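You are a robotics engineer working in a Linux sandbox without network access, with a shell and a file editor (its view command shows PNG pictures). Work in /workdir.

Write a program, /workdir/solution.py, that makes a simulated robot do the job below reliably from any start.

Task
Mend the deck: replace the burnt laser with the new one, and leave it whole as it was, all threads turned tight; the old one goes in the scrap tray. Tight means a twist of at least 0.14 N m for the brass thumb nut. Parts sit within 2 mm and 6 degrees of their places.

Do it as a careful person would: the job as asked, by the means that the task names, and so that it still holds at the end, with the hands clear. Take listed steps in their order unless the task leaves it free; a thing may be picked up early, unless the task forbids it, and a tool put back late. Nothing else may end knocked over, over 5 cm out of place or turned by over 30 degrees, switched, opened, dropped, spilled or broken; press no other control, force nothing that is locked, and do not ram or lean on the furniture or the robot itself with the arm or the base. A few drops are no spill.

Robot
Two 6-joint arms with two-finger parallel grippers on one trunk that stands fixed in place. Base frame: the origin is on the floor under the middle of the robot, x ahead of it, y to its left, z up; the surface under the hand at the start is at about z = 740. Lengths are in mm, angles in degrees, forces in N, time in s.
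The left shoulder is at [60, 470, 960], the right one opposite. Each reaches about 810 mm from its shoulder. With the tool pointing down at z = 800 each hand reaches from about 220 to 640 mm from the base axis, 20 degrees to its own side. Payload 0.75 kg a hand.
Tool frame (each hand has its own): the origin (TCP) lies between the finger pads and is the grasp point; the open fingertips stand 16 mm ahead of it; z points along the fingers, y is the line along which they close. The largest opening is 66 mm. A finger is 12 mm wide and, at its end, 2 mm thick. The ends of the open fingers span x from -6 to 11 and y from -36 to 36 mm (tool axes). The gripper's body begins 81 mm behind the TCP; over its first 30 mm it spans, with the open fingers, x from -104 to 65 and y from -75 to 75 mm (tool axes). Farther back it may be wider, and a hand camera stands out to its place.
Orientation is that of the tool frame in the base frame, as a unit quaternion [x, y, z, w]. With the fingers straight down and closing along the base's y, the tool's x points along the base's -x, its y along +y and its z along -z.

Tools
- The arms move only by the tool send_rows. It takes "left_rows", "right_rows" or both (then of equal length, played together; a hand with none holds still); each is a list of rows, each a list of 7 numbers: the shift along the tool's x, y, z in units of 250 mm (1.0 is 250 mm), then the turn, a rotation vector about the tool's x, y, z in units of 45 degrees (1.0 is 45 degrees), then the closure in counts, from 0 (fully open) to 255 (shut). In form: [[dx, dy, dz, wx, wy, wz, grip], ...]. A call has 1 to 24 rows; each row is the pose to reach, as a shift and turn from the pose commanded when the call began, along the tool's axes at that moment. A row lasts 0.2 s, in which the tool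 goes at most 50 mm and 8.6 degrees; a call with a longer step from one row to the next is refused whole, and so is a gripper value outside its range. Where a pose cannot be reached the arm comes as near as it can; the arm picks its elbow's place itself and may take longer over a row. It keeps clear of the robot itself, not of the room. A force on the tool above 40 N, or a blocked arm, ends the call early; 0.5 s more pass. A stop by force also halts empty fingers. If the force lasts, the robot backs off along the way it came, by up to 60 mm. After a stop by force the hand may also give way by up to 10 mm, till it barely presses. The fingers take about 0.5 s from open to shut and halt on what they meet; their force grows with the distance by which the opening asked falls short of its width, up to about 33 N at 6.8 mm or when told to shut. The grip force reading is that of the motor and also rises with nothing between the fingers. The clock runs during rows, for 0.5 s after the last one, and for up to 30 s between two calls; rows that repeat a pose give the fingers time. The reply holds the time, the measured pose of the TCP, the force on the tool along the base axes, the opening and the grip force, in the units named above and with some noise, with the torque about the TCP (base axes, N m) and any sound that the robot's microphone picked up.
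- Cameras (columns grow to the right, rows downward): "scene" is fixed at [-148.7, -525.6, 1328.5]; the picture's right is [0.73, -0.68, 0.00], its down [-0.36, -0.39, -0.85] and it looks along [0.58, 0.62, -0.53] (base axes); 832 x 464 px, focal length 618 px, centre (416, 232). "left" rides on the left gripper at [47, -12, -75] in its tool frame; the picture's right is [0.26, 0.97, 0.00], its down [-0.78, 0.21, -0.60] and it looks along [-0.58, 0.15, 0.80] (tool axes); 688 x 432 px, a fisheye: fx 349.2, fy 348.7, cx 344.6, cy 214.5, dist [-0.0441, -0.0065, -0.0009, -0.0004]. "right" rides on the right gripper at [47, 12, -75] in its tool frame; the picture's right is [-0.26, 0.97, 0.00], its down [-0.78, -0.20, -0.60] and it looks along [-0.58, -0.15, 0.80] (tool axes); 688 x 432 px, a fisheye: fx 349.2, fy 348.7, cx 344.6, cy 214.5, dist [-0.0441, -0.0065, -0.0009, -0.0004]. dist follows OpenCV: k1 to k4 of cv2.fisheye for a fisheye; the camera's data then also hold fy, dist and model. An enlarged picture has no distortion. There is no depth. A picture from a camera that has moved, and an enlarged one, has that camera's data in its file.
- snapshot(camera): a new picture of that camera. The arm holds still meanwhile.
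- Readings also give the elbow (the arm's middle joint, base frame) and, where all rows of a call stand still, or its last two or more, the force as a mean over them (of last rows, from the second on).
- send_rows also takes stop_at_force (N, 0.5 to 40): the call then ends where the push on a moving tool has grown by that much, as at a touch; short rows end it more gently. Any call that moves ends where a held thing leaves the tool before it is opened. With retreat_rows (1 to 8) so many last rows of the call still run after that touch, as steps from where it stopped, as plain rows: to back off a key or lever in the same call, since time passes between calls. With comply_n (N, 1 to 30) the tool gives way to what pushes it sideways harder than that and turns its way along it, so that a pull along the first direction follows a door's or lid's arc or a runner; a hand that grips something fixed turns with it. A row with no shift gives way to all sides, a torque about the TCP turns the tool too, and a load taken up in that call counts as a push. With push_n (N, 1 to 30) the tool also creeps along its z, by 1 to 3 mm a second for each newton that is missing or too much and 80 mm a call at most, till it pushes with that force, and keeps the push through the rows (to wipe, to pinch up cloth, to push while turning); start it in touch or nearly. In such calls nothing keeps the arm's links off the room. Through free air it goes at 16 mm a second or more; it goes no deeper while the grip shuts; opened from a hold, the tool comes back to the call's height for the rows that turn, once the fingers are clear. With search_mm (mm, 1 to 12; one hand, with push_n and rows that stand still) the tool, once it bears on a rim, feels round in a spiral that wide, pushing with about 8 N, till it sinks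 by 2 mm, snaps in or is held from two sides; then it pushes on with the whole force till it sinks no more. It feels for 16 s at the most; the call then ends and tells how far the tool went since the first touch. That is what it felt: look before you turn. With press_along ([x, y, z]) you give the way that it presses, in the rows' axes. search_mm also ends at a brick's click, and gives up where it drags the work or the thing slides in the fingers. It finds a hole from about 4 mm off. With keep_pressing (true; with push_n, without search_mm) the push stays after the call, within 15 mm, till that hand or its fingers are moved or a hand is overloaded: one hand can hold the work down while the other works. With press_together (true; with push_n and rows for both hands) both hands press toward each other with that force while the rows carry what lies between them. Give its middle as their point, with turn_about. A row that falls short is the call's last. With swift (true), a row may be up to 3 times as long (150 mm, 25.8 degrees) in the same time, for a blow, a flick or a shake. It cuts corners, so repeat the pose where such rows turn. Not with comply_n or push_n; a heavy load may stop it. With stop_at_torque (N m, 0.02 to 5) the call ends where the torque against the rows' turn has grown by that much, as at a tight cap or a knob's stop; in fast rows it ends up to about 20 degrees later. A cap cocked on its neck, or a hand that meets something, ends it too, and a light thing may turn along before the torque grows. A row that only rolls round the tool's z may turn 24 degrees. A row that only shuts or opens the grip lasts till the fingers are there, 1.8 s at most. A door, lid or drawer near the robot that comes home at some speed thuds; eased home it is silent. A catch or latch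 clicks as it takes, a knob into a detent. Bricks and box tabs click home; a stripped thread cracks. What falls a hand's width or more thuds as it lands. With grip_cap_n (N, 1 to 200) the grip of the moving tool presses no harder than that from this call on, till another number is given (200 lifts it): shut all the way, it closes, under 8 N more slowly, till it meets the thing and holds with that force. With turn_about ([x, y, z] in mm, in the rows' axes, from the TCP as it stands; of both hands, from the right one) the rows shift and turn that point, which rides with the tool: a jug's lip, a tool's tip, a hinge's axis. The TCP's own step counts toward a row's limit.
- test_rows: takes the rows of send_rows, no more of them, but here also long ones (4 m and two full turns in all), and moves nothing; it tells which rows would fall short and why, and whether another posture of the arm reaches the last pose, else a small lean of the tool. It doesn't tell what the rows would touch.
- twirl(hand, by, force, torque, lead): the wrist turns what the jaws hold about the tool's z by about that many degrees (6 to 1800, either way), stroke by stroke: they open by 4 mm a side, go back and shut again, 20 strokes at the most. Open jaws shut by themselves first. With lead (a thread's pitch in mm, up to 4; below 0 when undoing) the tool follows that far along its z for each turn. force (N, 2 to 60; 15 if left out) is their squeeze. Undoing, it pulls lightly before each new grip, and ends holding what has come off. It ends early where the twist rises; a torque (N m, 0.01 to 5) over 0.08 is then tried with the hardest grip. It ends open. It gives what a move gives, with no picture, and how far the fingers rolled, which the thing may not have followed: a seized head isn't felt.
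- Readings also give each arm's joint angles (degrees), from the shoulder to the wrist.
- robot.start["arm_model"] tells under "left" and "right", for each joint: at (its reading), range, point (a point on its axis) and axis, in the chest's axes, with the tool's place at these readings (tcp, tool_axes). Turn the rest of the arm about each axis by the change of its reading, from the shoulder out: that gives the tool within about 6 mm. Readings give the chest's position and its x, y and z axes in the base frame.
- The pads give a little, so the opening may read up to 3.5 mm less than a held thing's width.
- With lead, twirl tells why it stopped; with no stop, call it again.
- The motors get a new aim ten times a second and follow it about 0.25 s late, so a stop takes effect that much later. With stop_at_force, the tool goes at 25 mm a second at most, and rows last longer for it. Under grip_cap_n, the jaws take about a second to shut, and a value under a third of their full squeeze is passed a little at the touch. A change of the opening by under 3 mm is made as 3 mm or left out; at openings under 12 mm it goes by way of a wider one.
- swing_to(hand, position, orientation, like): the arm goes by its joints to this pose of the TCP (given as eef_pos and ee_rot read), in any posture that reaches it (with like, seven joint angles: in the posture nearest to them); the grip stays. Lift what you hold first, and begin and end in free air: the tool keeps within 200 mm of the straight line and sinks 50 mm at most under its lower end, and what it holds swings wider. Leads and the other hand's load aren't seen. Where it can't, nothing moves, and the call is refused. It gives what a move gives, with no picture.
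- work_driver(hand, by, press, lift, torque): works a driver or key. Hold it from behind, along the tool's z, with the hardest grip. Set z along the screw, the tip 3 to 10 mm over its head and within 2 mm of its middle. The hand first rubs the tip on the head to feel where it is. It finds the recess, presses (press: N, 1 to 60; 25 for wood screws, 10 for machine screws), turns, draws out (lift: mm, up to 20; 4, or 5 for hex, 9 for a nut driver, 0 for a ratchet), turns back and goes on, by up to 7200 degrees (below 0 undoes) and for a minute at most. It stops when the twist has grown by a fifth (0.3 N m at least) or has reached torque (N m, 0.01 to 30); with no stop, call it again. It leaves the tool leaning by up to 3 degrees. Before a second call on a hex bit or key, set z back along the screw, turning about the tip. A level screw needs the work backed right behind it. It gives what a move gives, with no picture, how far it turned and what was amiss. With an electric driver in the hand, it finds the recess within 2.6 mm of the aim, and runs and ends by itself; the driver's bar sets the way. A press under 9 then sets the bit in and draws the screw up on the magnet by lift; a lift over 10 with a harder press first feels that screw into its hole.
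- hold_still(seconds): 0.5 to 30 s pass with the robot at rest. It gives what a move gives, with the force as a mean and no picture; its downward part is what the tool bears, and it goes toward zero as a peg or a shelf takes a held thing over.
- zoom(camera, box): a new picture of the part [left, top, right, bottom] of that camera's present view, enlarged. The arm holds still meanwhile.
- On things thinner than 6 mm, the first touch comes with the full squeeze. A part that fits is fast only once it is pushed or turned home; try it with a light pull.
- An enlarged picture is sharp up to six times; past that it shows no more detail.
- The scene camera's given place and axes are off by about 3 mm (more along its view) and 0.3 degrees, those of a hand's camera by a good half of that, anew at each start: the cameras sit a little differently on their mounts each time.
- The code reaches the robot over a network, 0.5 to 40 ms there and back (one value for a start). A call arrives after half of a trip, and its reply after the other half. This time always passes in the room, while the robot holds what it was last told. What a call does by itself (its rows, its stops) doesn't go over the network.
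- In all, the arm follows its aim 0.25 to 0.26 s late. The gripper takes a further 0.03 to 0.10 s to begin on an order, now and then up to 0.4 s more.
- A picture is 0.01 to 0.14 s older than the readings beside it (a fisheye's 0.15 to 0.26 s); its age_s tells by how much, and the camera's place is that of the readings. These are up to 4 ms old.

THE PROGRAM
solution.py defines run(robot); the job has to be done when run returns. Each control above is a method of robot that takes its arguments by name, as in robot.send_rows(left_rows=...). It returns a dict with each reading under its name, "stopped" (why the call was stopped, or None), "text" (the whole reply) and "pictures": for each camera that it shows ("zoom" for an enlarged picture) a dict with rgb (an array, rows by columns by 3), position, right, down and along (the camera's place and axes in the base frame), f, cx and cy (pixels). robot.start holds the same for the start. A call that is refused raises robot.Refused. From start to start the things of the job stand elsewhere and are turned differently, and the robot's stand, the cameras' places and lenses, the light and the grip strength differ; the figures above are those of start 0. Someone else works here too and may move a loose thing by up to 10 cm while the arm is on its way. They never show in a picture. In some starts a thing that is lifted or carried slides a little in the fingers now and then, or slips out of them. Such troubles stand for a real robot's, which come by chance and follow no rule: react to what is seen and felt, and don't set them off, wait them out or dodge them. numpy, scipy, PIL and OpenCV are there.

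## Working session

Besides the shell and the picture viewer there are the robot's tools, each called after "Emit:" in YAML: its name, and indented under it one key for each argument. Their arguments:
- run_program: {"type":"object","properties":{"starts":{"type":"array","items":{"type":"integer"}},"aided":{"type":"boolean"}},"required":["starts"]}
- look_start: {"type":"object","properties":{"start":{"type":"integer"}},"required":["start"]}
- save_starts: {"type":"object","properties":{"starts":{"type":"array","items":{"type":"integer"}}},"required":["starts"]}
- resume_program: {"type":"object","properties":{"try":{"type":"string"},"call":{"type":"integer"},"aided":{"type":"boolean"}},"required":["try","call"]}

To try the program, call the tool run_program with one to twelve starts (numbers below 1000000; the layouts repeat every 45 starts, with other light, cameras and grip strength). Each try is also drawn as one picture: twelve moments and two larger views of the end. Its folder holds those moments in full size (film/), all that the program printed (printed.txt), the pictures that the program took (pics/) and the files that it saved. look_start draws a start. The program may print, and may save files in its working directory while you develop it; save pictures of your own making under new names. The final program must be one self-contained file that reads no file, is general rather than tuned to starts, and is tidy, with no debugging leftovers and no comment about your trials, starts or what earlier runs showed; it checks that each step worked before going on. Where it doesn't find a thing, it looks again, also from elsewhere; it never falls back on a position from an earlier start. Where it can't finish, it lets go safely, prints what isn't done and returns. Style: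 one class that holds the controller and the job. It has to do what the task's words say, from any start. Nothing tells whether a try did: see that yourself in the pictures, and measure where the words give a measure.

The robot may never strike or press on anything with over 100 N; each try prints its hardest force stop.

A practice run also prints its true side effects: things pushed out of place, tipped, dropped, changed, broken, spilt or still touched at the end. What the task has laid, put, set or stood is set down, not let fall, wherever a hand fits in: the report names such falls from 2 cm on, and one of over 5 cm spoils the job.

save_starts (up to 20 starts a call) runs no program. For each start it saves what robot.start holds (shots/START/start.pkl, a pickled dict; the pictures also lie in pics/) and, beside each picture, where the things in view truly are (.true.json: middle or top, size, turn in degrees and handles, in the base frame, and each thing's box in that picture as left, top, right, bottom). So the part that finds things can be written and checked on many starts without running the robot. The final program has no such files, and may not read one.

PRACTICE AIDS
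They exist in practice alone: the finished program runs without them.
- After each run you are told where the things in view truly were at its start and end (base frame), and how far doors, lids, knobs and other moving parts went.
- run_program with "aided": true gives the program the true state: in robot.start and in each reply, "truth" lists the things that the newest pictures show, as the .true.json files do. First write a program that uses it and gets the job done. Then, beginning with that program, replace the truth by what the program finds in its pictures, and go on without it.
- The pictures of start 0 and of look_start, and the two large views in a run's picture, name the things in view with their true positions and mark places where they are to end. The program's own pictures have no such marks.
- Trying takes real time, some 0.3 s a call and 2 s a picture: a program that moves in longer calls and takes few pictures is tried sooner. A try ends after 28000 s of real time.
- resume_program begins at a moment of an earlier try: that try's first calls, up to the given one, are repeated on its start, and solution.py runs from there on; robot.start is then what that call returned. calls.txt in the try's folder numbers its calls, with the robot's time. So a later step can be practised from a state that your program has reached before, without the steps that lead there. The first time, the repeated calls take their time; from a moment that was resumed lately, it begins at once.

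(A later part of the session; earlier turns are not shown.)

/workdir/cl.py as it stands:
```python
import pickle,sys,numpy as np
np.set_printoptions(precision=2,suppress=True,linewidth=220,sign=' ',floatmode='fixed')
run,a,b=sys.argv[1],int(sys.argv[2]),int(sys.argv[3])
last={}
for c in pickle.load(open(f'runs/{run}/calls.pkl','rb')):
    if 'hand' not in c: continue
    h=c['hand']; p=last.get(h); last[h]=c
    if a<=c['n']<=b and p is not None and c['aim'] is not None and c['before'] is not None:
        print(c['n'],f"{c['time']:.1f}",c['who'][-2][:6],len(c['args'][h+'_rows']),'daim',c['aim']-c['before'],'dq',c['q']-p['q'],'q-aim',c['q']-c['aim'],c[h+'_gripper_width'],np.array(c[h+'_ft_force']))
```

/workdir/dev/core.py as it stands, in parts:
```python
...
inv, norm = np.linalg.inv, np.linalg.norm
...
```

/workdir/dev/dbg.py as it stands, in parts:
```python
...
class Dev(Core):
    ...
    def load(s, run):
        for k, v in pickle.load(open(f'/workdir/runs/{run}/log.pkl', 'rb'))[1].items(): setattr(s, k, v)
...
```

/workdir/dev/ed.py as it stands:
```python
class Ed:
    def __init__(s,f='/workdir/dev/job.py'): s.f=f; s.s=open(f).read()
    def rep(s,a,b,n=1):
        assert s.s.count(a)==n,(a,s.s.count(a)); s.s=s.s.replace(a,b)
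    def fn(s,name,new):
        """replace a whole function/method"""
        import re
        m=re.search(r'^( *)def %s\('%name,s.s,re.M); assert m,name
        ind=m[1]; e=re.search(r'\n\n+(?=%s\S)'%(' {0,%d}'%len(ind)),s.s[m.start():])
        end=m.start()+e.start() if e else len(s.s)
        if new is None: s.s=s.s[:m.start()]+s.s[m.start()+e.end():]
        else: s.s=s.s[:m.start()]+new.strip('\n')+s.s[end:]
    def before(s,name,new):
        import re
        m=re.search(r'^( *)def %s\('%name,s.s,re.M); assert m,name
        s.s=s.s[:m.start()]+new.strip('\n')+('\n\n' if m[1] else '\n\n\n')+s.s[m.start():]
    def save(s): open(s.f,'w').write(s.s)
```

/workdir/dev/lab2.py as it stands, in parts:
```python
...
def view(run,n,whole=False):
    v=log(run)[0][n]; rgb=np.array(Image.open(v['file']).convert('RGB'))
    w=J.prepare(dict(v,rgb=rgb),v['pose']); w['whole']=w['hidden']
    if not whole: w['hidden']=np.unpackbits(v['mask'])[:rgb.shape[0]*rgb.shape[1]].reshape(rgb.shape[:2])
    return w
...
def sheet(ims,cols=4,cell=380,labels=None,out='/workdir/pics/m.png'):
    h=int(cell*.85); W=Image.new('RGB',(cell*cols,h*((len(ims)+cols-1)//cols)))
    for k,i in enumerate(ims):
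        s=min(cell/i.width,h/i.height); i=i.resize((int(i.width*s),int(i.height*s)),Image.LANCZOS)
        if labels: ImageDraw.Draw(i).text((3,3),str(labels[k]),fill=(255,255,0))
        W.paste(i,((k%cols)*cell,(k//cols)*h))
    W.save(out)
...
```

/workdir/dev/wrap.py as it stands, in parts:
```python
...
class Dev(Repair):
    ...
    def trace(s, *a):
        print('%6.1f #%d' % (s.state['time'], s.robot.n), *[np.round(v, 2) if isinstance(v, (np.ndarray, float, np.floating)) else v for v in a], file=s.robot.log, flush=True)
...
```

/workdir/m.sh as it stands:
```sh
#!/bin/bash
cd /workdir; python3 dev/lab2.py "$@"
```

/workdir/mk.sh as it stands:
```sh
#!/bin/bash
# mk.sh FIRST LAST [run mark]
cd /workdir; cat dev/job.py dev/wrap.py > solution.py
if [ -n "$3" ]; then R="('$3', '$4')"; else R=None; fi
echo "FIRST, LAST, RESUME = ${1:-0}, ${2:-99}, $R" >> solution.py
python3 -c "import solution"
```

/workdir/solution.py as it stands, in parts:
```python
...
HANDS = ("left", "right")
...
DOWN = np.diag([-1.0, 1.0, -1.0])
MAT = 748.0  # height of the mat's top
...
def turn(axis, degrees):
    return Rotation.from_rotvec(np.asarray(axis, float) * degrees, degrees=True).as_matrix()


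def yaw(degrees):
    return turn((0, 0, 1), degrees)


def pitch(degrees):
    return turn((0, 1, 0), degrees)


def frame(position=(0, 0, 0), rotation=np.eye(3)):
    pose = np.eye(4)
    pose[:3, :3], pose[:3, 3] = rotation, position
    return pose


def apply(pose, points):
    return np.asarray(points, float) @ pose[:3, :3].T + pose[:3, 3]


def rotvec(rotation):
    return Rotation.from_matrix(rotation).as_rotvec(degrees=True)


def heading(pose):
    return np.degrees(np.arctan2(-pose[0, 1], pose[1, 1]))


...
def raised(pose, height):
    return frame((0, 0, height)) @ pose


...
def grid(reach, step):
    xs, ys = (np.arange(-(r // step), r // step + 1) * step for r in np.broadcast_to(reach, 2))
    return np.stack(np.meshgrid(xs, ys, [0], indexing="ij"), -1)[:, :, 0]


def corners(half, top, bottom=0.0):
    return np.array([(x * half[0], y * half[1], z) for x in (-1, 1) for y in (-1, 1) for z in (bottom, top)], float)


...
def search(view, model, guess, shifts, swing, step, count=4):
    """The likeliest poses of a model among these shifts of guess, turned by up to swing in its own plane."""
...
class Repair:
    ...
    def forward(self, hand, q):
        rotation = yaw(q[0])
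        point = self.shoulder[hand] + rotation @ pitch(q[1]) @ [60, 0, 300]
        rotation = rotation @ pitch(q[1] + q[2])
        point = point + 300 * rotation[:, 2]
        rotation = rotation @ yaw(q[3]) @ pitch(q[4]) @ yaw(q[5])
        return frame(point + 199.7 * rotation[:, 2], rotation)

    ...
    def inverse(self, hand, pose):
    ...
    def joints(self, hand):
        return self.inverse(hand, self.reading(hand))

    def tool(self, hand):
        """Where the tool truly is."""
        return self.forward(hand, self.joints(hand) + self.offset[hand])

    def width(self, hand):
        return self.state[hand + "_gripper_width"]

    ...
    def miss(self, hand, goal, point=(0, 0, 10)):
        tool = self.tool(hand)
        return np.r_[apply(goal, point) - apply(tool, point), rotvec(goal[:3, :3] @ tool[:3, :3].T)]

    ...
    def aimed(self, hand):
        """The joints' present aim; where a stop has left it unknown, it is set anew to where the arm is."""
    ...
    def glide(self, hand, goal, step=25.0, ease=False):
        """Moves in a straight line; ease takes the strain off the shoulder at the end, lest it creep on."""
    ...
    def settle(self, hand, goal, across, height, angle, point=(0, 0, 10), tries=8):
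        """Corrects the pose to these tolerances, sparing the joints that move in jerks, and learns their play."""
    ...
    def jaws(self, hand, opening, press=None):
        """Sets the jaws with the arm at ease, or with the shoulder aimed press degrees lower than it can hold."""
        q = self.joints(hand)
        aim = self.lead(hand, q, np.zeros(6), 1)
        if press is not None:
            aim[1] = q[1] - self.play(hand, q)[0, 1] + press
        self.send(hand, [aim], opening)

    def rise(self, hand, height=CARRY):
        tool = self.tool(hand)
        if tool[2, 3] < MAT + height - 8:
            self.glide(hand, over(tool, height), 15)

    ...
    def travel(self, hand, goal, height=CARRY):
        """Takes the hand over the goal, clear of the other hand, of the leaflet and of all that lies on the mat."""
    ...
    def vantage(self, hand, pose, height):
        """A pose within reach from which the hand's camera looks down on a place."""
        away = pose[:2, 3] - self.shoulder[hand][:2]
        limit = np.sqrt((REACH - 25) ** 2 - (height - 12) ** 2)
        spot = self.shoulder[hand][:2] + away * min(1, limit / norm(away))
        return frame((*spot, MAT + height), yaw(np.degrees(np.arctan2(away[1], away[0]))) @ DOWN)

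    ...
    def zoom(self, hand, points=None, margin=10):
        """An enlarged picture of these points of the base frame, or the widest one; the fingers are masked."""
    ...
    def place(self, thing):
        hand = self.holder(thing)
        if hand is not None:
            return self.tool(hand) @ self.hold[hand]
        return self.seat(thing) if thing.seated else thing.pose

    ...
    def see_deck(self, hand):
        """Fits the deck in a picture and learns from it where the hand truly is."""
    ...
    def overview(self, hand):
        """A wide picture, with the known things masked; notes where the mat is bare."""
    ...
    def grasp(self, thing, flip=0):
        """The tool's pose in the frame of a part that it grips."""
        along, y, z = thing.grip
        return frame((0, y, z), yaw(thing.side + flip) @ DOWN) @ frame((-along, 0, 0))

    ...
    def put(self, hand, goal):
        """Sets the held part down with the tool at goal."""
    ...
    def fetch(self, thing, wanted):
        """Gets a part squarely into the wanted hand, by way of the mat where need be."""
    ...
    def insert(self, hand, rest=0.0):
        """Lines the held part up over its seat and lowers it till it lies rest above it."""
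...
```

```bash
cd /workdir && cat > dev/e17.py <<'E'
def TRUTH(d, name):
    t = d.robot.r.snapshot(camera='scene')['truth']; d.robot.n += 1
    return [(x['centre'], x['yaw'], x.get('tilt')) for x in t if 'centre' in x and name.split()[-1] in x['name'] and x['centre'][2] < 785 and ('burnt' not in x['name'])]
def body(thing, pose): return apply(pose, corners(thing.half, thing.top))
def shoot(d, hand, thing): d.zoom(hand, apply(thing.pose, corners(np.add(thing.half, 12), thing.top + 8, -8)), 8); return d.robot.n
def quarter(d, hand, thing, a, b):
    P = thing.pose; c = apply(P, (0, 0, thing.top / 2)); u = P[:3, 0].copy(); u[2] = 0; u /= norm(u)
    base = np.c_[np.cross(u, (0, 0, -1)), u, (0, 0, -1)]
    R = turn(u, a) @ base
    G = frame(c + [0, 0, 2], R) @ frame((-2.5, 0, -15))
    d.grip[hand] = 255 * max(0, 1 - (2 * thing.half[0] + 16) / 66)
    d.travel(hand, frame(c, base)); n0 = shoot(d, hand, thing)
    d.glide(hand, G @ frame((0, 0, -40)), 15); n1 = shoot(d, hand, thing)
    d.glide(hand, G, 5, ease=True); d.settle(hand, G, 1.1, 1.5, 1.5, tries=6); n2 = shoot(d, hand, thing)
    print('at', d.joints(hand), d.miss(hand, G), d.state[hand + '_ft_force'])
    d.jaws(hand, 0); print('width', d.width(hand))
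    hold = inv(d.tool(hand)) @ P
    d.glide(hand, raised(d.tool(hand), 25), 5)
    Q = frame(c, turn(u, b - a) @ P[:3, :3]) @ frame((0, 0, -thing.top / 2))
    Q = raised(Q, MAT - body(thing, Q)[:, 2].min())
    d.glide(hand, raised(Q, 20) @ inv(hold), 15); thing.pose = d.tool(hand) @ hold; n3 = shoot(d, hand, thing)
    d.glide(hand, raised(Q, -2) @ inv(hold), 4)
    print('down', d.joints(hand), d.miss(hand, Q @ inv(hold)), d.state[hand + '_ft_force'], TRUTH(d, thing.name))
    d.jaws(hand, 2 * thing.half[0] + 10)
    d.glide(hand, d.tool(hand) @ frame((0, 0, -30)), 6)
    Q = frame(c, turn(u, 90 * np.sign(b - a)) @ P[:3, :3]) @ frame((0, 0, -thing.top / 2))
    thing.pose = raised(Q, MAT - body(thing, Q)[:, 2].min()); n4 = shoot(d, hand, thing)
    print('pics', n0, n1, n2, n3, n4, TRUTH(d, thing.name), apply(thing.pose, (0, 0, thing.top / 2)))
def MAIN(d):
    hand = 'right'
    for thing, spot in PLAN(d):
        d.fetch(thing, hand)
        S = frame((*spot, MAT), yaw(d.inverse(hand, frame((*spot, MAT), DOWN))[0]))
        if thing.round: d.hold[hand] = d.hold[hand] @ frame(rotation=yaw(-heading(d.grasp(thing) @ d.hold[hand])))
        d.travel(hand, S @ inv(d.hold[hand])); d.put(hand, S @ inv(d.hold[hand]))
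        for k in range(4): quarter(d, hand, thing, -43, 32)
        d.rise(hand)
E
./mk.sh 0 0 034_start68 "take_off left nut" && cat dev/e17.py >> solution.py && echo "PLAN = lambda d: [(d.nuts[0], (290, -290)), (d.new, (340, -330))]" >> solution.py
```

```text
(no output)
```

Emit:
resume_program:
  try: "034_start68"
  call: 87
  aided: true

```text
start 68: the program crashed; ended at 304 s after 147 calls; force stops 0; side effects: none; picture: runs/036_start68/film.png
truly, at the start (base frame, mm): new laser middle [410.0, -320.0, 756.0], turned 123.0 degrees; clamp bridge middle [365.0, -90.0, 798.0], turned -90.0 degrees; laser clip middle [365.0, -126.0, 782.0], turned -90.0 degrees; brass thumb nut middle [365.0, -20.0, 808.0], turned -90.0 degrees; brass thumb nut middle [365.0, -160.0, 808.0], turned -90.0 degrees; burnt laser middle [365.0, -116.0, 776.0], turned -90.0 degrees; scrap tray top [388.0, 73.0, 752.0], turned -80.0 degrees; scrap tray middle [388.0, 73.0, 759.0], turned -80.0 degrees; drive deck chassis middle [365.0, -90.0, 779.0], turned -90.0 degrees; blue job tray middle [325.0, -90.0, 767.0], turned -90.0 degrees; leaflet middle [585.0, -77.0, 873.0], turned -90.0 degrees
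truly, at the end (base frame, mm): new laser middle [410.0, -320.0, 756.0], turned 123.0 degrees; clamp bridge middle [363.0, -92.0, 798.0], turned -91.0 degrees; laser clip middle [363.0, -128.0, 782.0], turned -91.0 degrees; brass thumb nut middle [365.0, -22.0, 808.0], turned -91.0 degrees; brass thumb nut middle [293.0, -289.0, 755.0], turned 48.0 degrees; burnt laser middle [363.0, -118.0, 776.0], turned -91.0 degrees; scrap tray top [388.0, 73.0, 752.0], turned -80.0 degrees; drive deck chassis middle [363.0, -92.0, 779.0], turned -91.0 degrees; blue job tray middle [325.0, -90.0, 767.0], turned -90.0 degrees; leaflet middle [585.0, -77.0, 873.0], turned -90.0 degrees; scrap tray middle [388.0, 73.0, 759.0], turned -80.0 degrees
at [ 67.96  26.34 122.87 -40.37  62.15 154.46] [ 15.3  -21.73 -27.22  -0.51   0.39  -0.  ] [-1.0, 0.6, 4.9]
width 0.0
down [ 15.06   9.13 123.72  35.28  62.22  50.59] [ 10.16 -26.57 -31.73  -0.81   1.35  -0.22] [-7.0, -1.9, 3.0] [([293.0, -289.0, 755.0], 48.0, 0)]
pics 116 119 128 133 139 [([293.0, -289.0, 755.0], 48.0, 0)] [ 291.59 -289.42  759.01]
at [ 67.93  25.26 122.63 -39.34  63.19 153.52] [ 16.43 -22.22 -28.84  -0.59   0.15   0.22] [0.1, 1.4, 4.1]
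width 0.0
down [ 14.69   9.06 124.03  35.27  62.09  50.51] [  9.61 -26.24 -32.84  -0.78   1.86  -0.27] [-2.9, -0.2, 3.7] [([293.0, -289.0, 755.0], 48.0, 0)]
pics 143 146 155 160 166 [([293.0, -289.0, 755.0], 48.0, 0)] [ 291.59 -289.42  755.02]
at [ 67.97  26.19 122.33 -39.69  62.93 153.96] [ 15.73 -22.92 -28.75  -0.37   0.26   0.12] [-0.6, 1.4, 4.3]
width 0.0
down [ 15.1    8.93 123.48  34.96  62.53  50.87] [ 10.89 -26.03 -32.7   -0.74   1.65  -0.53] [-5.3, -1.5, 4.3] [([293.0, -289.0, 755.0], 48.0, 0)]
pics 170 173 182 187 193 [([293.0, -289.0, 755.0], 48.0, 0)] [ 291.59 -289.42  759.01]
at [ 67.89  25.48 122.61 -39.41  63.1  153.49] [ 16.24 -21.91 -27.74  -0.46   0.08   0.16] [0.2, -0.3, 4.3]
width 0.0
down [ 14.84   8.87 124.27  35.56  61.97  50.22] [  9.9  -26.66 -32.8   -0.83   1.74  -0.16] [-4.2, -0.9, 3.1] [([293.0, -289.0, 755.0], 48.0, 0)]
pics 197 200 209 214 220 [([293.0, -289.0, 755.0], 48.0, 0)] [ 291.59 -289.42  755.02]
Traceback (most recent call last):
  File "solution.py", line 1302, in run
    try: globals().get('MAIN', Dev.work)(d)
         ~~~~~~~~~~~~~~~~~~~~~~~~~~~~~~~^^^
  File "solution.py", line 1337, in MAIN
    d.fetch(thing, hand)
    ~~~~~~~^^^^^^^^^^^^^
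  File "solution.py", line 915, in fetch
    hand = self.holder(thing) or self.pick(thing, wanted)
                                 ~~~~~~~~~^^^^^^^^^^^^^^^
  File "solution.py", line 851, in pick
    self.straddle(hand, thing, grasp)
    ~~~~~~~~~~~~~^^^^^^^^^^^^^^^^^^^^
  File "solution.py", line 832, in straddle
    raise RuntimeError(f"the fingers did not get round the {thing.name}")
RuntimeError: the fingers did not get round the new laser
```

```bash
cd /workdir && sed -n 1,40p runs/036_start68/trace.txt | cut -c1-330; ./m.sh 036_start68 4 320 116 119 128 133
```

```text
 132.2 #91 see right nut 0.71 [ 0.51 -0.77  0.47] [-0.02 -0.01 -0.  ]
 135.1 #94 see right nut 0.66 [-0.85  0.45 -0.28] [-0.04  0.   -0.  ]
 140.0 #99 settle 4 [ 0.07  1.09  1.26  0.27 -0.08  0.09]
 141.2 #100 clasp right nut 20.4
 143.7 #103 see right nut 0.65 [-0.29  0.15  0.23] [-0.04  0.02  0.  ]
 150.0 #107 put right nut [-1.08 -0.65  1.46 -0.18  0.33 -0.11]
 153.5 #111 see right nut 0.66 [ 0.35 -0.38  0.6 ] [-0.04  0.02 -0.  ]
   #120 send_rows ["right hand out of reach, approached as far as the arm can: row 2 (row 2: the arm would meet the robot's body; short by 8.0 mm and 0.0 degrees)"]
   #121 send_rows ["right hand out of reach, approached as far as the arm can: row 1 (row 1: the arm would meet the robot's body; short by 6.0 mm and 1.0 degrees)"]
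 171.6 #126 settle 5 [ 15.3  -21.83 -27.32  -0.51   0.39  -0.  ]
 205.3 #153 settle 5 [ 16.33 -22.41 -28.94  -0.59   0.15   0.22]
 238.6 #180 settle 5 [ 15.64 -23.34 -28.73  -0.51   0.22   0.1 ]
 272.0 #207 settle 5 [ 16.34 -22.42 -28.82  -0.62   0.     0.09]
 292.3 #224 see new laser 0.76 [ 2.24 -0.29 -1.52] [0.51 1.41 1.48]
 295.8 #227 see new laser 0.75 [-0.08 -0.91 -0.16] [ 0.   -0.17  0.03]
 303.9 #234 settle 5 [ 11.03 -26.95 -31.62  -0.8    0.76  -0.11]
```

View /workdir/runs/036_start68/film.png

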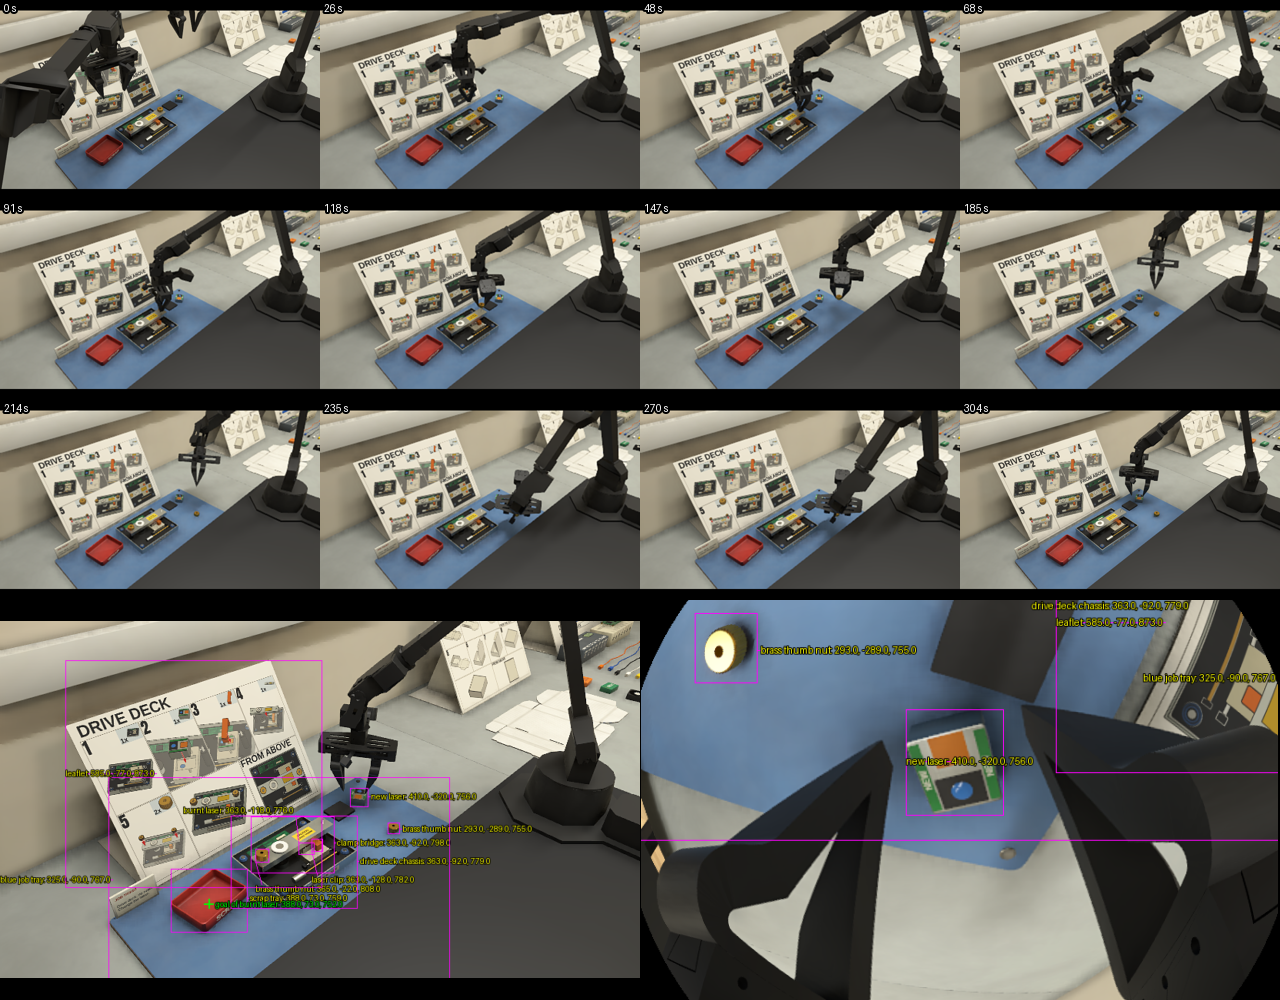

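```bash
cd /workdir && grep -h "out of reach\|short" runs/03[045]_*/trace.txt | cut -c1-200 | head; python3 - <<'E'
import sys; sys.path.insert(0,'dev')
from ed import Ed
e=Ed()
e.rep('''        if self.state["stopped"]:
            self.aim = dict.fromkeys(HANDS)
''','''        if self.state["stopped"]:
            self.aim = dict.fromkeys(HANDS)
        elif "out of reach" in self.state["text"]:
            raise RuntimeError("the arm fell short of its goal")
''')
e.save()
E
sed -i 's/S = frame((\*spot, MAT), yaw(d.inverse(hand, frame((\*spot, MAT), DOWN))\[0\]))/S = frame((*spot, MAT))/' dev/e17.py
./mk.sh 0 0 034_start68 "take_off left nut" && cat dev/e17.py >> solution.py && echo "PLAN = lambda d: [(d.nuts[0], (300, -330)), (d.new, (340, -335))]" >> solution.py
```

```text
   #176 send_rows ["left hand out of reach, approached as far as the arm can: row 4 (row 4: the arm would meet the robot's body; short by 6.0 mm and 0.0 degrees)"]
```

Emit:
resume_program:
  try: "034_start68"
  call: 87
  aided: true

```text
start 68: the program ran to its end; ended at 400 s after 224 calls; force stops 0; side effects: none; picture: runs/037_start68/film.png
truly, at the start (base frame, mm): new laser middle [410.0, -320.0, 756.0], turned 123.0 degrees; clamp bridge middle [365.0, -90.0, 798.0], turned -90.0 degrees; laser clip middle [365.0, -126.0, 782.0], turned -90.0 degrees; brass thumb nut middle [365.0, -20.0, 808.0], turned -90.0 degrees; brass thumb nut middle [365.0, -160.0, 808.0], turned -90.0 degrees; burnt laser middle [365.0, -116.0, 776.0], turned -90.0 degrees; scrap tray top [388.0, 73.0, 752.0], turned -80.0 degrees; scrap tray middle [388.0, 73.0, 759.0], turned -80.0 degrees; drive deck chassis middle [365.0, -90.0, 779.0], turned -90.0 degrees; blue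 job tray middle [325.0, -90.0, 767.0], turned -90.0 degrees; leaflet middle [585.0, -77.0, 873.0], turned -90.0 degrees
truly, at the end (base frame, mm): new laser middle [348.0, -334.0, 756.0], turned -91.0 degrees; clamp bridge middle [363.0, -92.0, 798.0], turned -91.0 degrees; laser clip middle [363.0, -128.0, 782.0], turned -91.0 degrees; brass thumb nut middle [365.0, -22.0, 808.0], turned -91.0 degrees; brass thumb nut middle [284.0, -354.0, 759.0], turned 52.0 degrees; burnt laser middle [363.0, -118.0, 776.0], turned -91.0 degrees; scrap tray top [388.0, 73.0, 752.0], turned -80.0 degrees; drive deck chassis middle [363.0, -92.0, 779.0], turned -91.0 degrees; blue job tray middle [325.0, -90.0, 767.0], turned -90.0 degrees; leaflet middle [585.0, -77.0, 873.0], turned -90.0 degrees; scrap tray middle [388.0, 73.0, 759.0], turned -80.0 degrees
truly, parts that move: white parts box inner wall turns from 90 (shut) to 0 (open) degrees: 0 at the start, 0 to 0 on the way, 0 at the end
0.6 ] [-3.1, 1.2, 14.7] [([304.0, -343.0, 758.0], 27.0, 90)]
pics 136 139 142 147 153 [([296.0, -348.0, 759.0], 29.0, 90)] [ 301.43 -330.77  755.02]
at [ 49.28  34.28 114.47 -26.82  68.53 162.65] [-0.83  0.51  0.24  0.01  0.2  -0.07] [-1.1, -3.4, 3.7]
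width 0.0
down [  4.71  18.47 143.4   71.08  34.37  34.22] [-3.21  0.29  1.7  -0.06  0.54  0.15] [-7.3, 1.2, 8.3] [([297.0, -348.0, 759.0], 29.0, 90)]
pics 158 161 165 170 176 [([287.0, -353.0, 759.0], 45.0, 90)] [ 301.43 -330.77  759.01]
at [ 49.38  33.71 114.42 -26.46  69.14 162.35] [-0.12 -0.46  0.44 -0.02  0.09  0.08] [2.3, 2.5, -7.9]
width 0.0
down [  4.74  18.85 143.4   70.9   34.37  34.22] [-2.32  0.4   1.42 -0.13  0.28  0.07] [-5.8, 0.4, 6.0] [([287.0, -353.0, 759.0], 45.0, 90)]
pics 181 184 188 193 199 [([284.0, -354.0, 759.0], 52.0, 90)] [ 301.43 -330.77  755.02]
at [ 44.43  36.36 109.22 -29.61  69.54 158.4 ] [-0.63  0.72  0.62 -0.35  0.28 -0.06] [4.1, 5.1, -2.7]
width 30.8
down [  2.87  20.09 135.24  60.91  38.15  44.07] [-1.56  0.63  1.51  0.15  0.27  0.02] [-5.3, -2.6, 6.2] [([347.0, -333.0, 771.0], -94.0, 75), ([363.0, -128.0, 782.0], -91.0, 0)]
pics 226 229 232 237 243 [([347.0, -338.0, 767.0], -95.0, 90), ([363.0, -128.0, 782.0], -91.0, 0)] [ 341.21 -335.91  767.12]
at [ 44.43  34.52 109.41 -29.14  71.02 157.5 ] [-0.25  0.45  0.36 -0.35  0.18  0.28] [3.1, 3.5, -1.8]
width 30.8
down [  2.75  21.38 135.34  62.95  37.27  41.32] [-2.67  0.96  0.63  0.16  0.8   0.11] [-8.4, -2.6, 10.2] [([347.0, -333.0, 761.0], 89.0, 165), ([363.0, -128.0, 781.0], -91.0, 0)]
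pics 248 251 254 259 265 [([347.0, -335.0, 756.0], 89.0, 180), ([363.0, -128.0, 782.0], -91.0, 0)] [ 341.21 -335.91  756.78]
at [ 44.49  36.21 109.11 -29.54  69.94 158.45] [-0.54  0.44  0.4  -0.19  0.34  0.27] [1.6, 2.3, -1.6]
width 30.8
down [  2.92  20.1  135.06  60.28  38.03  44.97] [-1.8   1.59  2.18  0.27  0.13  0.2 ] [-7.5, -1.6, 5.3] [([347.0, -333.0, 769.0], 86.0, 105), ([363.0, -128.0, 782.0], -91.0, 0)]
pics 270 273 276 281 287 [([347.0, -338.0, 767.0], -81.0, 90), ([363.0, -128.0, 782.0], -91.0, 0)] [ 341.21 -335.91  767.12]
at [ 44.52  34.36 109.58 -29.37  70.83 157.43] [-0.62  0.22 -0.04 -0.42  0.29 -0.11] [3.0, 3.9, -1.1]
width 30.8
down [  2.38  21.57 135.24  62.78  37.47  41.11] [-2.19  2.22  1.61  0.07  0.49  0.05] [-6.8, -2.9, 9.3] [([348.0, -333.0, 760.0], -91.0, 11), ([363.0, -128.0, 782.0], -91.0, 0)]
pics 292 295 298 303 309 [([348.0, -334.0, 756.0], -91.0, 0), ([363.0, -128.0, 782.0], -91.0, 0)] [ 341.21 -335.91  756.78]
```

```bash
cd /workdir && head -12 runs/037_start68/printed.txt; grep -B4 -A6 "out of reach" runs/03[04]_*/trace.txt | cut -c1-220; ./m.sh 037_start68 5 256 119 123 128 134 136 139 147 153 158 176 226 229 243 248 251 265 270 273 287 292
```

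```text
at [ 49.42  34.02 114.83 -27.04  67.99 162.69] [-0.8   0.04 -0.23 -0.35  0.38 -0.16] [-2.1, -2.3, 1.0]
width 20.4
down [  4.34  18.66 143.34  70.25  34.76  34.24] [-1.66  1.15  2.79  0.14 -0.05 -0.13] [-6.2, -0.4, 6.0] [([308.0, -328.0, 761.0], 3.0, 75)]
pics 114 117 120 125 131 [([308.0, -331.0, 759.0], -1.0, 90)] [ 301.43 -330.77  759.01]
at [ 49.42  33.34 114.87 -26.81  68.59 162.63] [-0.59 -0.14  0.08 -0.34  0.52 -0.19] [0.4, 0.0, -0.7]
width 0.0
down [  4.4   18.4  143.14  72.71  34.75  32.92] [-8.68 -1.42 -2.97 -0.71  1.12  0.6 ] [-3.1, 1.2, 14.7] [([304.0, -343.0, 758.0], 27.0, 90)]
pics 136 139 142 147 153 [([296.0, -348.0, 759.0], 29.0, 90)] [ 301.43 -330.77  755.02]
at [ 49.28  34.28 114.47 -26.82  68.53 162.65] [-0.83  0.51  0.24  0.01  0.2  -0.07] [-1.1, -3.4, 3.7]
width 0.0
down [  4.71  18.47 143.4   71.08  34.37  34.22] [-3.21  0.29  1.7  -0.06  0.54  0.15] [-7.3, 1.2, 8.3] [([297.0, -348.0, 759.0], 29.0, 90)]
pics 158 161 165 170 176 [([287.0, -353.0, 759.0], 45.0, 90)] [ 301.43 -330.77  759.01]
runs/034_start69/trace.txt- 233.7 #166 settle 2 [ 0.41 -0.71 -0.    0.25  0.18 -0.1 ]
runs/034_start69/trace.txt- 235.3 #167 clasp bridge 33.3
runs/034_start69/trace.txt- 237.8 #170 see bridge 0.67 [-0.58  0.04  0.55] [ 0.09  0.58 -0.02]
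runs/034_start69/trace.txt- 239.8 #173 spot bridge [246. 130.] 0.92 13.59
runs/034_start69/trace.txt:   #176 send_rows ["left hand out of reach, approached as far as the arm can: row 4 (row 4: the arm would meet the robot's body; short by 6.0 mm and 0.0 degrees)"]
runs/034_start69/trace.txt- 244.3 #176 put bridge [ 0.54 -0.07 -3.87  0.22  0.16 -0.18]
runs/034_start69/trace.txt- 247.7 #180 see bridge 0.79 [-0.54 -0.32 -4.  ] [ 0.62  0.48 -0.07]
runs/034_start69/trace.txt- 247.7 #180 ===== take_off clip
runs/034_start69/trace.txt- 258.3 #185 deck right 8 0.74 [2.63 2.92 0.18] [-0.01 -0.04  0.98]
runs/034_start69/trace.txt- 258.3 #185     est [365.35  19.01] 1.23 true ([362.0, 14.0], 2.0) [-1.07  0.33 -0.59  3.19 -0.51 -0.14]
runs/034_start69/trace.txt- 260.7 #188 deck right 8 0.69 [ 0.25 -0.07  0.02] [ 0.06 -0.07  0.08]Traceback (most recent call last):
  File "/workdir/dev/lab2.py", line 38, in <module>
    ims.append(Image.open(log(r)[0][int(n)]['file']).convert('RGB')); ls.append(n)
                          ~~~~~~~~~^^^^^^^^
KeyError: 119
```

```bash
cd /workdir && ./m.sh 037_start68 5 256 114 117 120 125 131 136 139 153 158 176 226 229 243 248 251 265 270 273 287 292
cat > dev/e18.py <<'E'
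def MAIN(d):
    for hand in ('right',):
        d.travel(hand, frame((300, -300, 0), DOWN), 140)
        origin = inv(d.forward(hand, d.aimed(hand)))
        def test(poses):
            steps = [origin @ p for p in poses]
            out = d.robot.r.test_rows(**{hand + '_rows': [[*(s[:3, 3] / 250), *(rotvec(s[:3, :3]) / 45), 0] for s in steps]})
            return out['text']
        for y in (-300, -100):
          for a in (0, 45, 90, 135, 180, -90):
            print(y, a, test([frame((x, y, MAT + 18), yaw(a) @ DOWN) for x in range(290, 170, -10)])[:520].replace('\n', ' | '))
E
./mk.sh 0 0 034_start68 "take_off left nut" && cat dev/e18.py >> solution.py
```

```text
(no output)
```

View /workdir/pics/m.png

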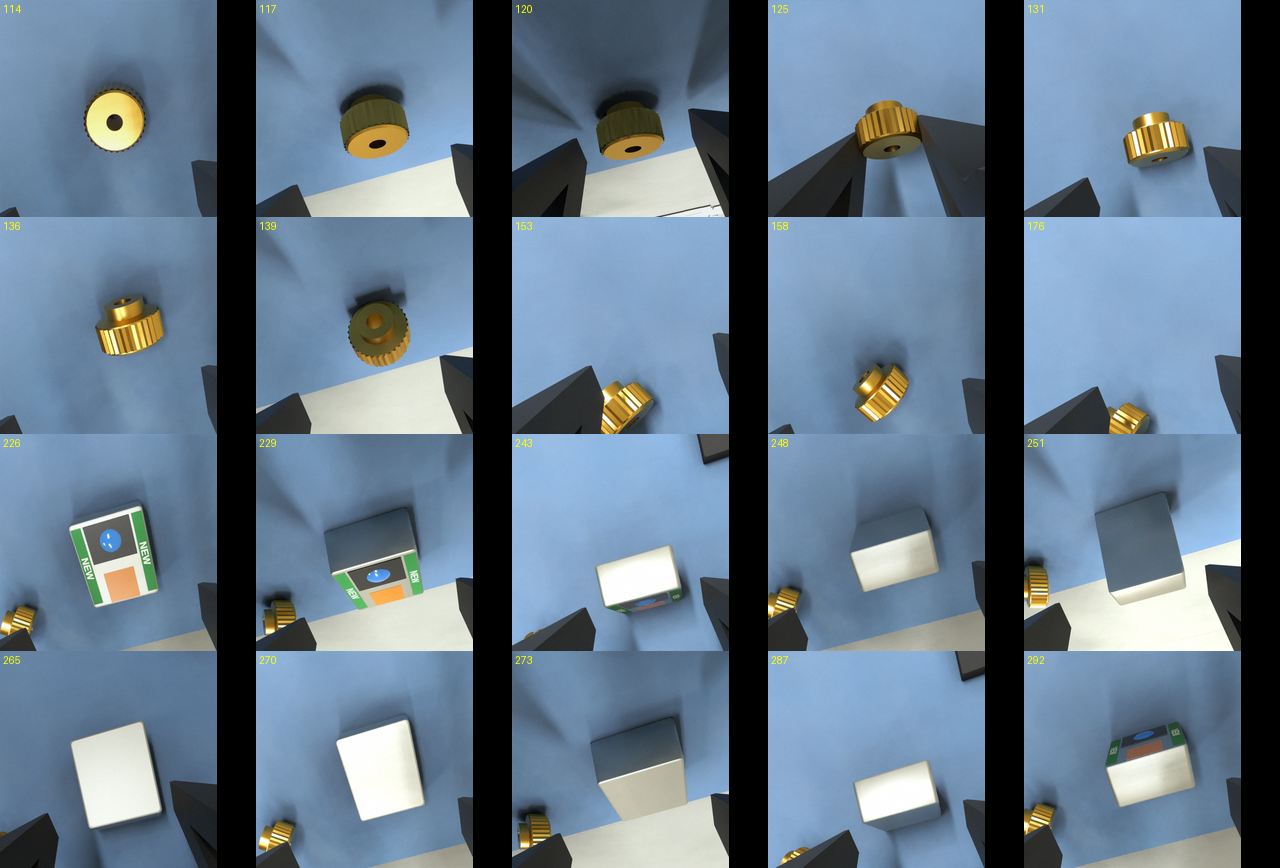

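Emit:
resume_program:
  try: "034_start68"
  call: 87

```text
start 68: the program ran to its end; ended at 135 s after 14 calls; force stops 0; side effects: none; picture: runs/038_start68/film.png
truly, at the start (base frame, mm): new laser middle [410.0, -320.0, 756.0], turned 123.0 degrees; clamp bridge middle [365.0, -90.0, 798.0], turned -90.0 degrees; laser clip middle [365.0, -126.0, 782.0], turned -90.0 degrees; brass thumb nut middle [365.0, -20.0, 808.0], turned -90.0 degrees; brass thumb nut middle [365.0, -160.0, 808.0], turned -90.0 degrees; burnt laser middle [365.0, -116.0, 776.0], turned -90.0 degrees; scrap tray top [388.0, 73.0, 752.0], turned -80.0 degrees; scrap tray middle [388.0, 73.0, 759.0], turned -80.0 degrees; drive deck chassis middle [365.0, -90.0, 779.0], turned -90.0 degrees; blue job tray middle [325.0, -90.0, 767.0], turned -90.0 degrees; leaflet middle [585.0, -77.0, 873.0], turned -90.0 degrees
truly, at the end (base frame, mm): new laser middle [410.0, -320.0, 756.0], turned 123.0 degrees; clamp bridge middle [363.0, -92.0, 798.0], turned -91.0 degrees; laser clip middle [363.0, -128.0, 782.0], turned -91.0 degrees; brass thumb nut middle [365.0, -22.0, 808.0], turned -91.0 degrees; brass thumb nut middle [360.0, -215.0, 755.0], turned 12.0 degrees; burnt laser middle [363.0, -118.0, 776.0], turned -91.0 degrees; scrap tray top [388.0, 73.0, 752.0], turned -80.0 degrees; drive deck chassis middle [363.0, -92.0, 779.0], turned -91.0 degrees; blue job tray middle [325.0, -90.0, 767.0], turned -90.0 degrees; leaflet middle [585.0, -77.0, 873.0], turned -90.0 degrees; scrap tray middle [388.0, 73.0, 759.0], turned -80.0 degrees
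-300 0 right hand would fall short: row 8, 9, 10, 11, 12 (row 8: the arm would meet the robot's body; short by 12.0 mm and 0.0 degrees; no clear posture reaches the last pose from here)
-300 45 right hand would fall short: row 8, 9, 10, 11, 12 (row 8: the arm would meet the robot's body; short by 8.0 mm and 0.0 degrees; no clear posture reaches the last pose from here)
-300 90 right hand would fall short: row 9, 10, 11, 12 (row 9: the arm would meet the robot's body; short by 11.0 mm and 0.0 degrees; no clear posture reaches the last pose from here)
-300 135 right hand would fall short: row 8, 9, 10, 11, 12 (row 8: the arm would meet the robot's body; short by 6.0 mm and 0.0 degrees; no clear posture reaches the last pose from here)
-300 180 right hand would fall short: row 1, 2, 3, 4, 5, 6, 7, 8, 9, 10, 11, 12 (row 1: joint 6 at its end (1 is at the shoulder); short by 32.0 mm and 41.0 degrees; no clear posture reaches the last pose from here)
-300 -90 right hand would fall short: row 9, 10, 11, 12 (row 9: the arm would meet the robot's body; short by 11.0 mm and 0.0 degrees; no clear posture reaches the last pose from here)
-100 0 right hand would fall short: row 8, 9, 10, 11, 12 (row 8: the arm would meet the robot's body; short by 13.0 mm and 0.0 degrees; no clear posture reaches the last pose from here)
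-100 45 right hand would fall short: row 8, 9, 10, 11, 12 (row 8: the arm would meet the robot's body; short by 7.0 mm and 0.0 degrees; no clear posture reaches the last pose from here)
-100 90 right hand would fall short: row 9, 10, 11, 12 (row 9: the arm would meet the robot's body; short by 11.0 mm and 0.0 degrees; no clear posture reaches the last pose from here)
-100 135 right hand would fall short: row 8, 9, 10, 11, 12 (row 8: the arm would meet the robot's body; short by 6.0 mm and 0.0 degrees; no clear posture reaches the last pose from here)
-100 180 right hand would fall short: row 1, 2, 3, 4, 5, 6, 7, 8, 9, 10, 11, 12 (row 1: joint 6 at its end (1 is at the shoulder); short by 79.0 mm and 58.0 degrees; no clear posture reaches the last pose from here)
-100 -90 right hand would fall short: row 9, 10, 11, 12 (row 9: the arm would meet the robot's body; short by 11.0 mm and 0.0 degrees; no clear posture reaches the last pose from here)
```

```bash
cd /workdir && cat > dev/e18.py <<'E'
import re
def MAIN(d):
    for hand in ('right',):
        d.travel(hand, frame((300, -300, 0), DOWN), 140)
        origin = inv(d.forward(hand, d.aimed(hand)))
        def test(poses, grip=0):
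            steps = [origin @ p for p in poses]
            t = d.robot.r.test_rows(**{hand + '_rows': [[*(s[:3, 3] / 250), *(rotvec(s[:3, :3]) / 45), grip] for s in steps]})['text']
            m = re.search(r'row (\d+): ([^;]*)', t)
            return (int(m[1]) - 1, m[2][-12:]) if m else (None, '')
        xs = np.arange(330, 150, -8)
        for name, R, y in (('v0', DOWN, -200), ('v90', yaw(90) @ DOWN, -200), ('v0 far', DOWN, -390), ('t-43', turn((1, 0, 0), -43) @ yaw(-90) @ DOWN, -250), ('t43', turn((1, 0, 0), 43) @ yaw(90) @ DOWN, -250), ('t-32', turn((1, 0, 0), -32) @ yaw(90) @ DOWN, -250),
                           ('p25', pitch(-25) @ DOWN, -100), ('p40', pitch(-40) @ DOWN, -100), ('p-20', pitch(20) @ DOWN, -200)):
            out = []
            for z in (8, 15, 22, 30, 40, 55, 70, 90):
                k, why = test([frame((x, y, MAT + z), R) for x in xs])
                out.append((z, None if k is None else int(xs[k]), '' if 'body' in why else why))
            print(name, ' '.join('%d:%s%s' % o for o in out))
E
./mk.sh 0 0 034_start68 "take_off left nut" && cat dev/e18.py >> solution.py; python3 cl.py 034_start69 174 177; python3 - <<'E'
import pickle,sys,numpy as np
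sys.path.insert(0,'/workdir/dev')
for c in pickle.load(open('/workdir/runs/034_start69/calls.pkl','rb')):
    if c['n'] in (175,176): print(c['left_eef_pos'],c['left_ee_rot'],c['left_gripper_width'])
E
```

```text
174 241.5 glide 5 daim [ -5.33 -27.03  49.54   0.97 -22.12  -5.97] dq [ -5.24 -27.56  47.87   1.08 -21.03  -5.85] q-aim [ 0.14  2.35 -0.33  0.03  0.39  0.08] 33.3 [  7.00 -13.10  -4.50]
175 243.0 glide 5 daim [  0.06  11.68   2.37   0.00 -11.95   0.00] dq [ -0.05   9.18   2.89   0.19 -12.25  -0.36] q-aim [ 0.03 -0.14  0.19  0.21  0.09 -0.28] 33.3 [ 1.50 -2.50  4.60]
176 244.3 glide 4 daim [ 0.00  1.85 -0.77 -0.28 -1.92  0.11] dq [-0.03  1.05  0.03 -0.19 -1.16 -0.12] q-aim [-0.00 -0.94  0.99  0.31  0.84 -0.51] 33.3 [-2.60  8.90  5.30]
177 245.4 jaws 2 daim [-0.01 -1.73  0.54  0.21  0.74 -0.44] dq [-0.09  0.03 -0.04  0.20  0.32 -0.24] q-aim [-0.08  0.82  0.41  0.30  0.42 -0.31] 42.3 [ 1.80 -2.60 -6.20]
[243.8, 126.0, 775.1] [0.712, -0.701, 0.034, -0.023] 33.3
[243.1, 125.3, 768.0] [0.713, -0.7, 0.034, -0.021] 33.3
```

Emit:
resume_program:
  try: "034_start68"
  call: 87
  aided: true

```text
start 68: the program ran to its end; ended at 137 s after 74 calls; force stops 0; side effects: none; picture: runs/039_start68/film.png
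truly, at the start (base frame, mm): new laser middle [410.0, -320.0, 756.0], turned 123.0 degrees; clamp bridge middle [365.0, -90.0, 798.0], turned -90.0 degrees; laser clip middle [365.0, -126.0, 782.0], turned -90.0 degrees; brass thumb nut middle [365.0, -20.0, 808.0], turned -90.0 degrees; brass thumb nut middle [365.0, -160.0, 808.0], turned -90.0 degrees; burnt laser middle [365.0, -116.0, 776.0], turned -90.0 degrees; scrap tray top [388.0, 73.0, 752.0], turned -80.0 degrees; scrap tray middle [388.0, 73.0, 759.0], turned -80.0 degrees; drive deck chassis middle [365.0, -90.0, 779.0], turned -90.0 degrees; blue job tray middle [325.0, -90.0, 767.0], turned -90.0 degrees; leaflet middle [585.0, -77.0, 873.0], turned -90.0 degrees
truly, at the end (base frame, mm): new laser middle [410.0, -320.0, 756.0], turned 123.0 degrees; clamp bridge middle [363.0, -92.0, 798.0], turned -91.0 degrees; laser clip middle [363.0, -128.0, 782.0], turned -91.0 degrees; brass thumb nut middle [365.0, -22.0, 808.0], turned -91.0 degrees; brass thumb nut middle [360.0, -215.0, 755.0], turned 12.0 degrees; burnt laser middle [363.0, -118.0, 776.0], turned -91.0 degrees; scrap tray top [388.0, 73.0, 752.0], turned -80.0 degrees; drive deck chassis middle [363.0, -92.0, 779.0], turned -91.0 degrees; blue job tray middle [325.0, -90.0, 767.0], turned -90.0 degrees; leaflet middle [585.0, -77.0, 873.0], turned -90.0 degrees; scrap tray middle [388.0, 73.0, 759.0], turned -80.0 degrees
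v0 8:234 15:226 22:202 30:202 40:202 55:186 70:186 90:178
v90 8:250 15:242 22:210 30:210 40:210 55:210 70:202 90:194
v0 far 8:234 15:226 22:202 30:202 40:194 55:186 70:186 90:186
t-43 8:242 15:242 22:242 30:242 40:242 55:210 70:210 90:202
t43 8:250 15:250 22:250 30:250 40:242 55:210 70:210 90:202
t-32 8:250 15:250 22:250 30:250 40:210 55:210 70:210 90:194
p25 8:266 15:266 22:266 30:266 40:266 55:218 70:194 90:186
p40 8:282 15:274 22:274 30:274 40:274 55:274 70:258 90:186
p-20 8:178 15:178 22:186 30:186 40:186 55:186 70:186 90:186
```

```bash
cd /workdir && cat > dev/e19.py <<'E'
def TRUTH(d, thing):
    t = d.robot.r.snapshot(camera='scene')['truth'] + d.robot.r.snapshot(camera='right')['truth']; d.robot.n += 2
    t = [x for x in t if 'centre' in x and (thing.name if 'laser' in thing.name else thing.name.split()[-1]) in x['name']]
    if thing.round:
        other = d.place(d.nuts[thing is d.nuts[0]])
        t = [x for x in t if other is None or norm(x['centre'][:2] - other[:2, 3]) > 12]
    return t[0] if t else None
def MAIN(d):
    rng = np.random.default_rng(SEED); data = []
    hand = 'right'
    for thing, N in PLAN(d):
        try:
            d.fetch(thing, hand)
            for k in range(N):
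                at = d.deck[:3, 3] + [rng.uniform(-75, 55), rng.uniform(-100, 0), 0]
                if k % 4 == 3: at[1] -= 70
                R = yaw(rng.uniform(-60, 120)) @ turn((0, 1, 0), rng.uniform(-30, 30) * (k % 2) * (thing is not d.bridge)) @ DOWN
                d.travel(hand, frame(at, R), 105)
                d.held[hand], thing.pose, thing.seated = None, None, False
                try: d.jaws(hand, 66)
                except RuntimeError as e: pass
                v = d.vantage(hand, frame(at), 200) @ frame((45, 0, 0))
                d.travel(hand, v, 200)
                try: d.see_deck(hand)
                except RuntimeError: pass
                t = TRUTH(d, thing); d.overview(hand); n0 = d.robot.n; tiles = []
                for s in grid(70, 70).reshape(-1, 3):
                    c = frame((*(at + s)[:2], MAT)); d.zoom(hand, apply(c, corners([35 + max(thing.half)] * 2, 45)), 4); tiles.append((d.robot.n, c[:3, 3]))
                data.append(dict(name=thing.name, truth=t, wide=n0, tiles=tiles, at=at, blue=d.blue)); pickle.dump(data, open('drops.pkl', 'wb'))
                d.trace('DROP', thing.name, t and (np.array(t['centre']) - d.deck[:3, 3], t['yaw'], t.get('tilt')))
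                for attempt in range(3):
                    t = TRUTH(d, thing)
                    if t is None: raise RuntimeError('unseen')
                    a = (t['yaw'] + 90 + (90 if thing is not d.clip else 0) + (90 * attempt if 'laser' in thing.name else 0)) if not thing.round else 60 * attempt
                    G = frame(np.add(t['centre'], [0, 0, 13 + 3 * (thing is d.bridge)]), yaw((a + 60) % 180 - 60) @ DOWN) @ frame((-2.5, 0, 0))
                    d.grip[hand] = 255 * (1 - (34 if thing.round or thing is d.clip else 54) / 66)
                    d.travel(hand, G); d.glide(hand, raised(G, 30), 15); d.glide(hand, G, 5); d.jaws(hand, 0)
                    d.rise(hand)
                    if d.width(hand) > 8: break
                else: raise RuntimeError('no repick')
        except (RuntimeError, d.robot.Refused) as e:
            d.trace('FAIL', e); d.held[hand] = None; d.rise(hand)
E
./mk.sh 0 0 034_start68 "install new laser" && cat dev/e19.py >> solution.py && echo "SEED = 1; PLAN = lambda d: [(d.new, 8), (d.clip, 6)]" >> solution.py
```

```text
(no output)
```

Emit:
resume_program:
  try: "034_start68"
  call: 230
  aided: true

```text
start 68: the program ran to its end; ended at 562 s after 310 calls; force stops 0; side effects: drive chassis was pushed out of place; picture: runs/040_start68/film.png
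truly, at the start (base frame, mm): new laser middle [410.0, -320.0, 756.0], turned 123.0 degrees; clamp bridge middle [365.0, -90.0, 798.0], turned -90.0 degrees; laser clip middle [365.0, -126.0, 782.0], turned -90.0 degrees; brass thumb nut middle [365.0, -20.0, 808.0], turned -90.0 degrees; brass thumb nut middle [365.0, -160.0, 808.0], turned -90.0 degrees; burnt laser middle [365.0, -116.0, 776.0], turned -90.0 degrees; scrap tray top [388.0, 73.0, 752.0], turned -80.0 degrees; scrap tray middle [388.0, 73.0, 759.0], turned -80.0 degrees; drive deck chassis middle [365.0, -90.0, 779.0], turned -90.0 degrees; blue job tray middle [325.0, -90.0, 767.0], turned -90.0 degrees; leaflet middle [585.0, -77.0, 873.0], turned -90.0 degrees
truly, at the end (base frame, mm): new laser middle [290.0, -203.0, 756.0], turned -136.0 degrees; clamp bridge middle [295.0, -348.0, 756.0], turned -179.0 degrees; laser clip middle [297.0, -127.0, 796.0], turned -10.0 degrees; brass thumb nut middle [310.0, -228.0, 755.0], turned 100.0 degrees; brass thumb nut middle [369.0, -215.0, 755.0], turned 9.0 degrees; burnt laser middle [388.0, 72.0, 760.0], turned 130.0 degrees; scrap tray top [388.0, 73.0, 752.0], turned -80.0 degrees; drive deck chassis middle [282.0, -96.0, 788.0], turned -116.0 degrees; blue job tray middle [325.0, -90.0, 767.0], turned -90.0 degrees; scrap tray middle [388.0, 73.0, 759.0], turned -80.0 degrees; leaflet middle [585.0, -77.0, 873.0], turned -90.0 degrees
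```

```bash
cd /workdir && grep "DROP\|FAIL" runs/040_start68/trace.txt; cat > dev/drops.py <<'E'
import sys,pickle,numpy as np
sys.path.insert(0,'/workdir/dev')
import lab2, job as J
from PIL import Image
def load(run): return pickle.load(open(f'/workdir/runs/{run}/drops.pkl','rb'))
def best_tile(d):
    c=np.array(d['truth']['centre']); return min(d['tiles'],key=lambda t:np.linalg.norm((t[1]-c)[:2]))[0]
if __name__=='__main__':
    ims=[];ls=[]
    for run in sys.argv[1:]:
        for k,d in enumerate(load(run)):
            if d['truth']: ims.append(Image.fromarray(lab2.view(run,best_tile(d))['rgb'])); ls.append(f"{run[:3]} {k} {d['truth'].get('tilt')}")
    lab2.sheet(ims,5,300,ls)
E
python3 dev/drops.py 040_start68
```

```text
 345.3 #264 DROP new laser (array([-11.86,   5.09,  34.  ]), 150.0, 26)
 364.5 #289 DROP new laser (array([ -32.48, -124.71,   17.  ]), 85.0, 142)
 379.1 #314 DROP new laser (array([  -6.61, -130.37,   18.  ]), 9.0, 41)
 395.2 #339 DROP new laser (array([ 40.59, -95.37,  16.  ]), 179.0, 90)
 417.8 #366 DROP new laser (array([ -35.76, -133.8 ,    8.  ]), 163.0, 180)
 437.0 #391 DROP new laser (array([ -37.68, -127.43,    8.  ]), -53.0, 0)
 455.8 #416 DROP new laser (array([ 55.28, -33.98,  28.  ]), 45.0, 13)
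 471.8 #441 DROP new laser (array([  -9.91, -121.91,    8.  ]), -135.0, 0)
 501.0 #479 DROP clip (array([  6.38, -25.46,  30.  ]), -130.0, 8)
 541.7 #519 DROP clip (array([  5.12, -53.06,  48.  ]), -10.0, 146)
 562.4 #540 FAIL no repick
```

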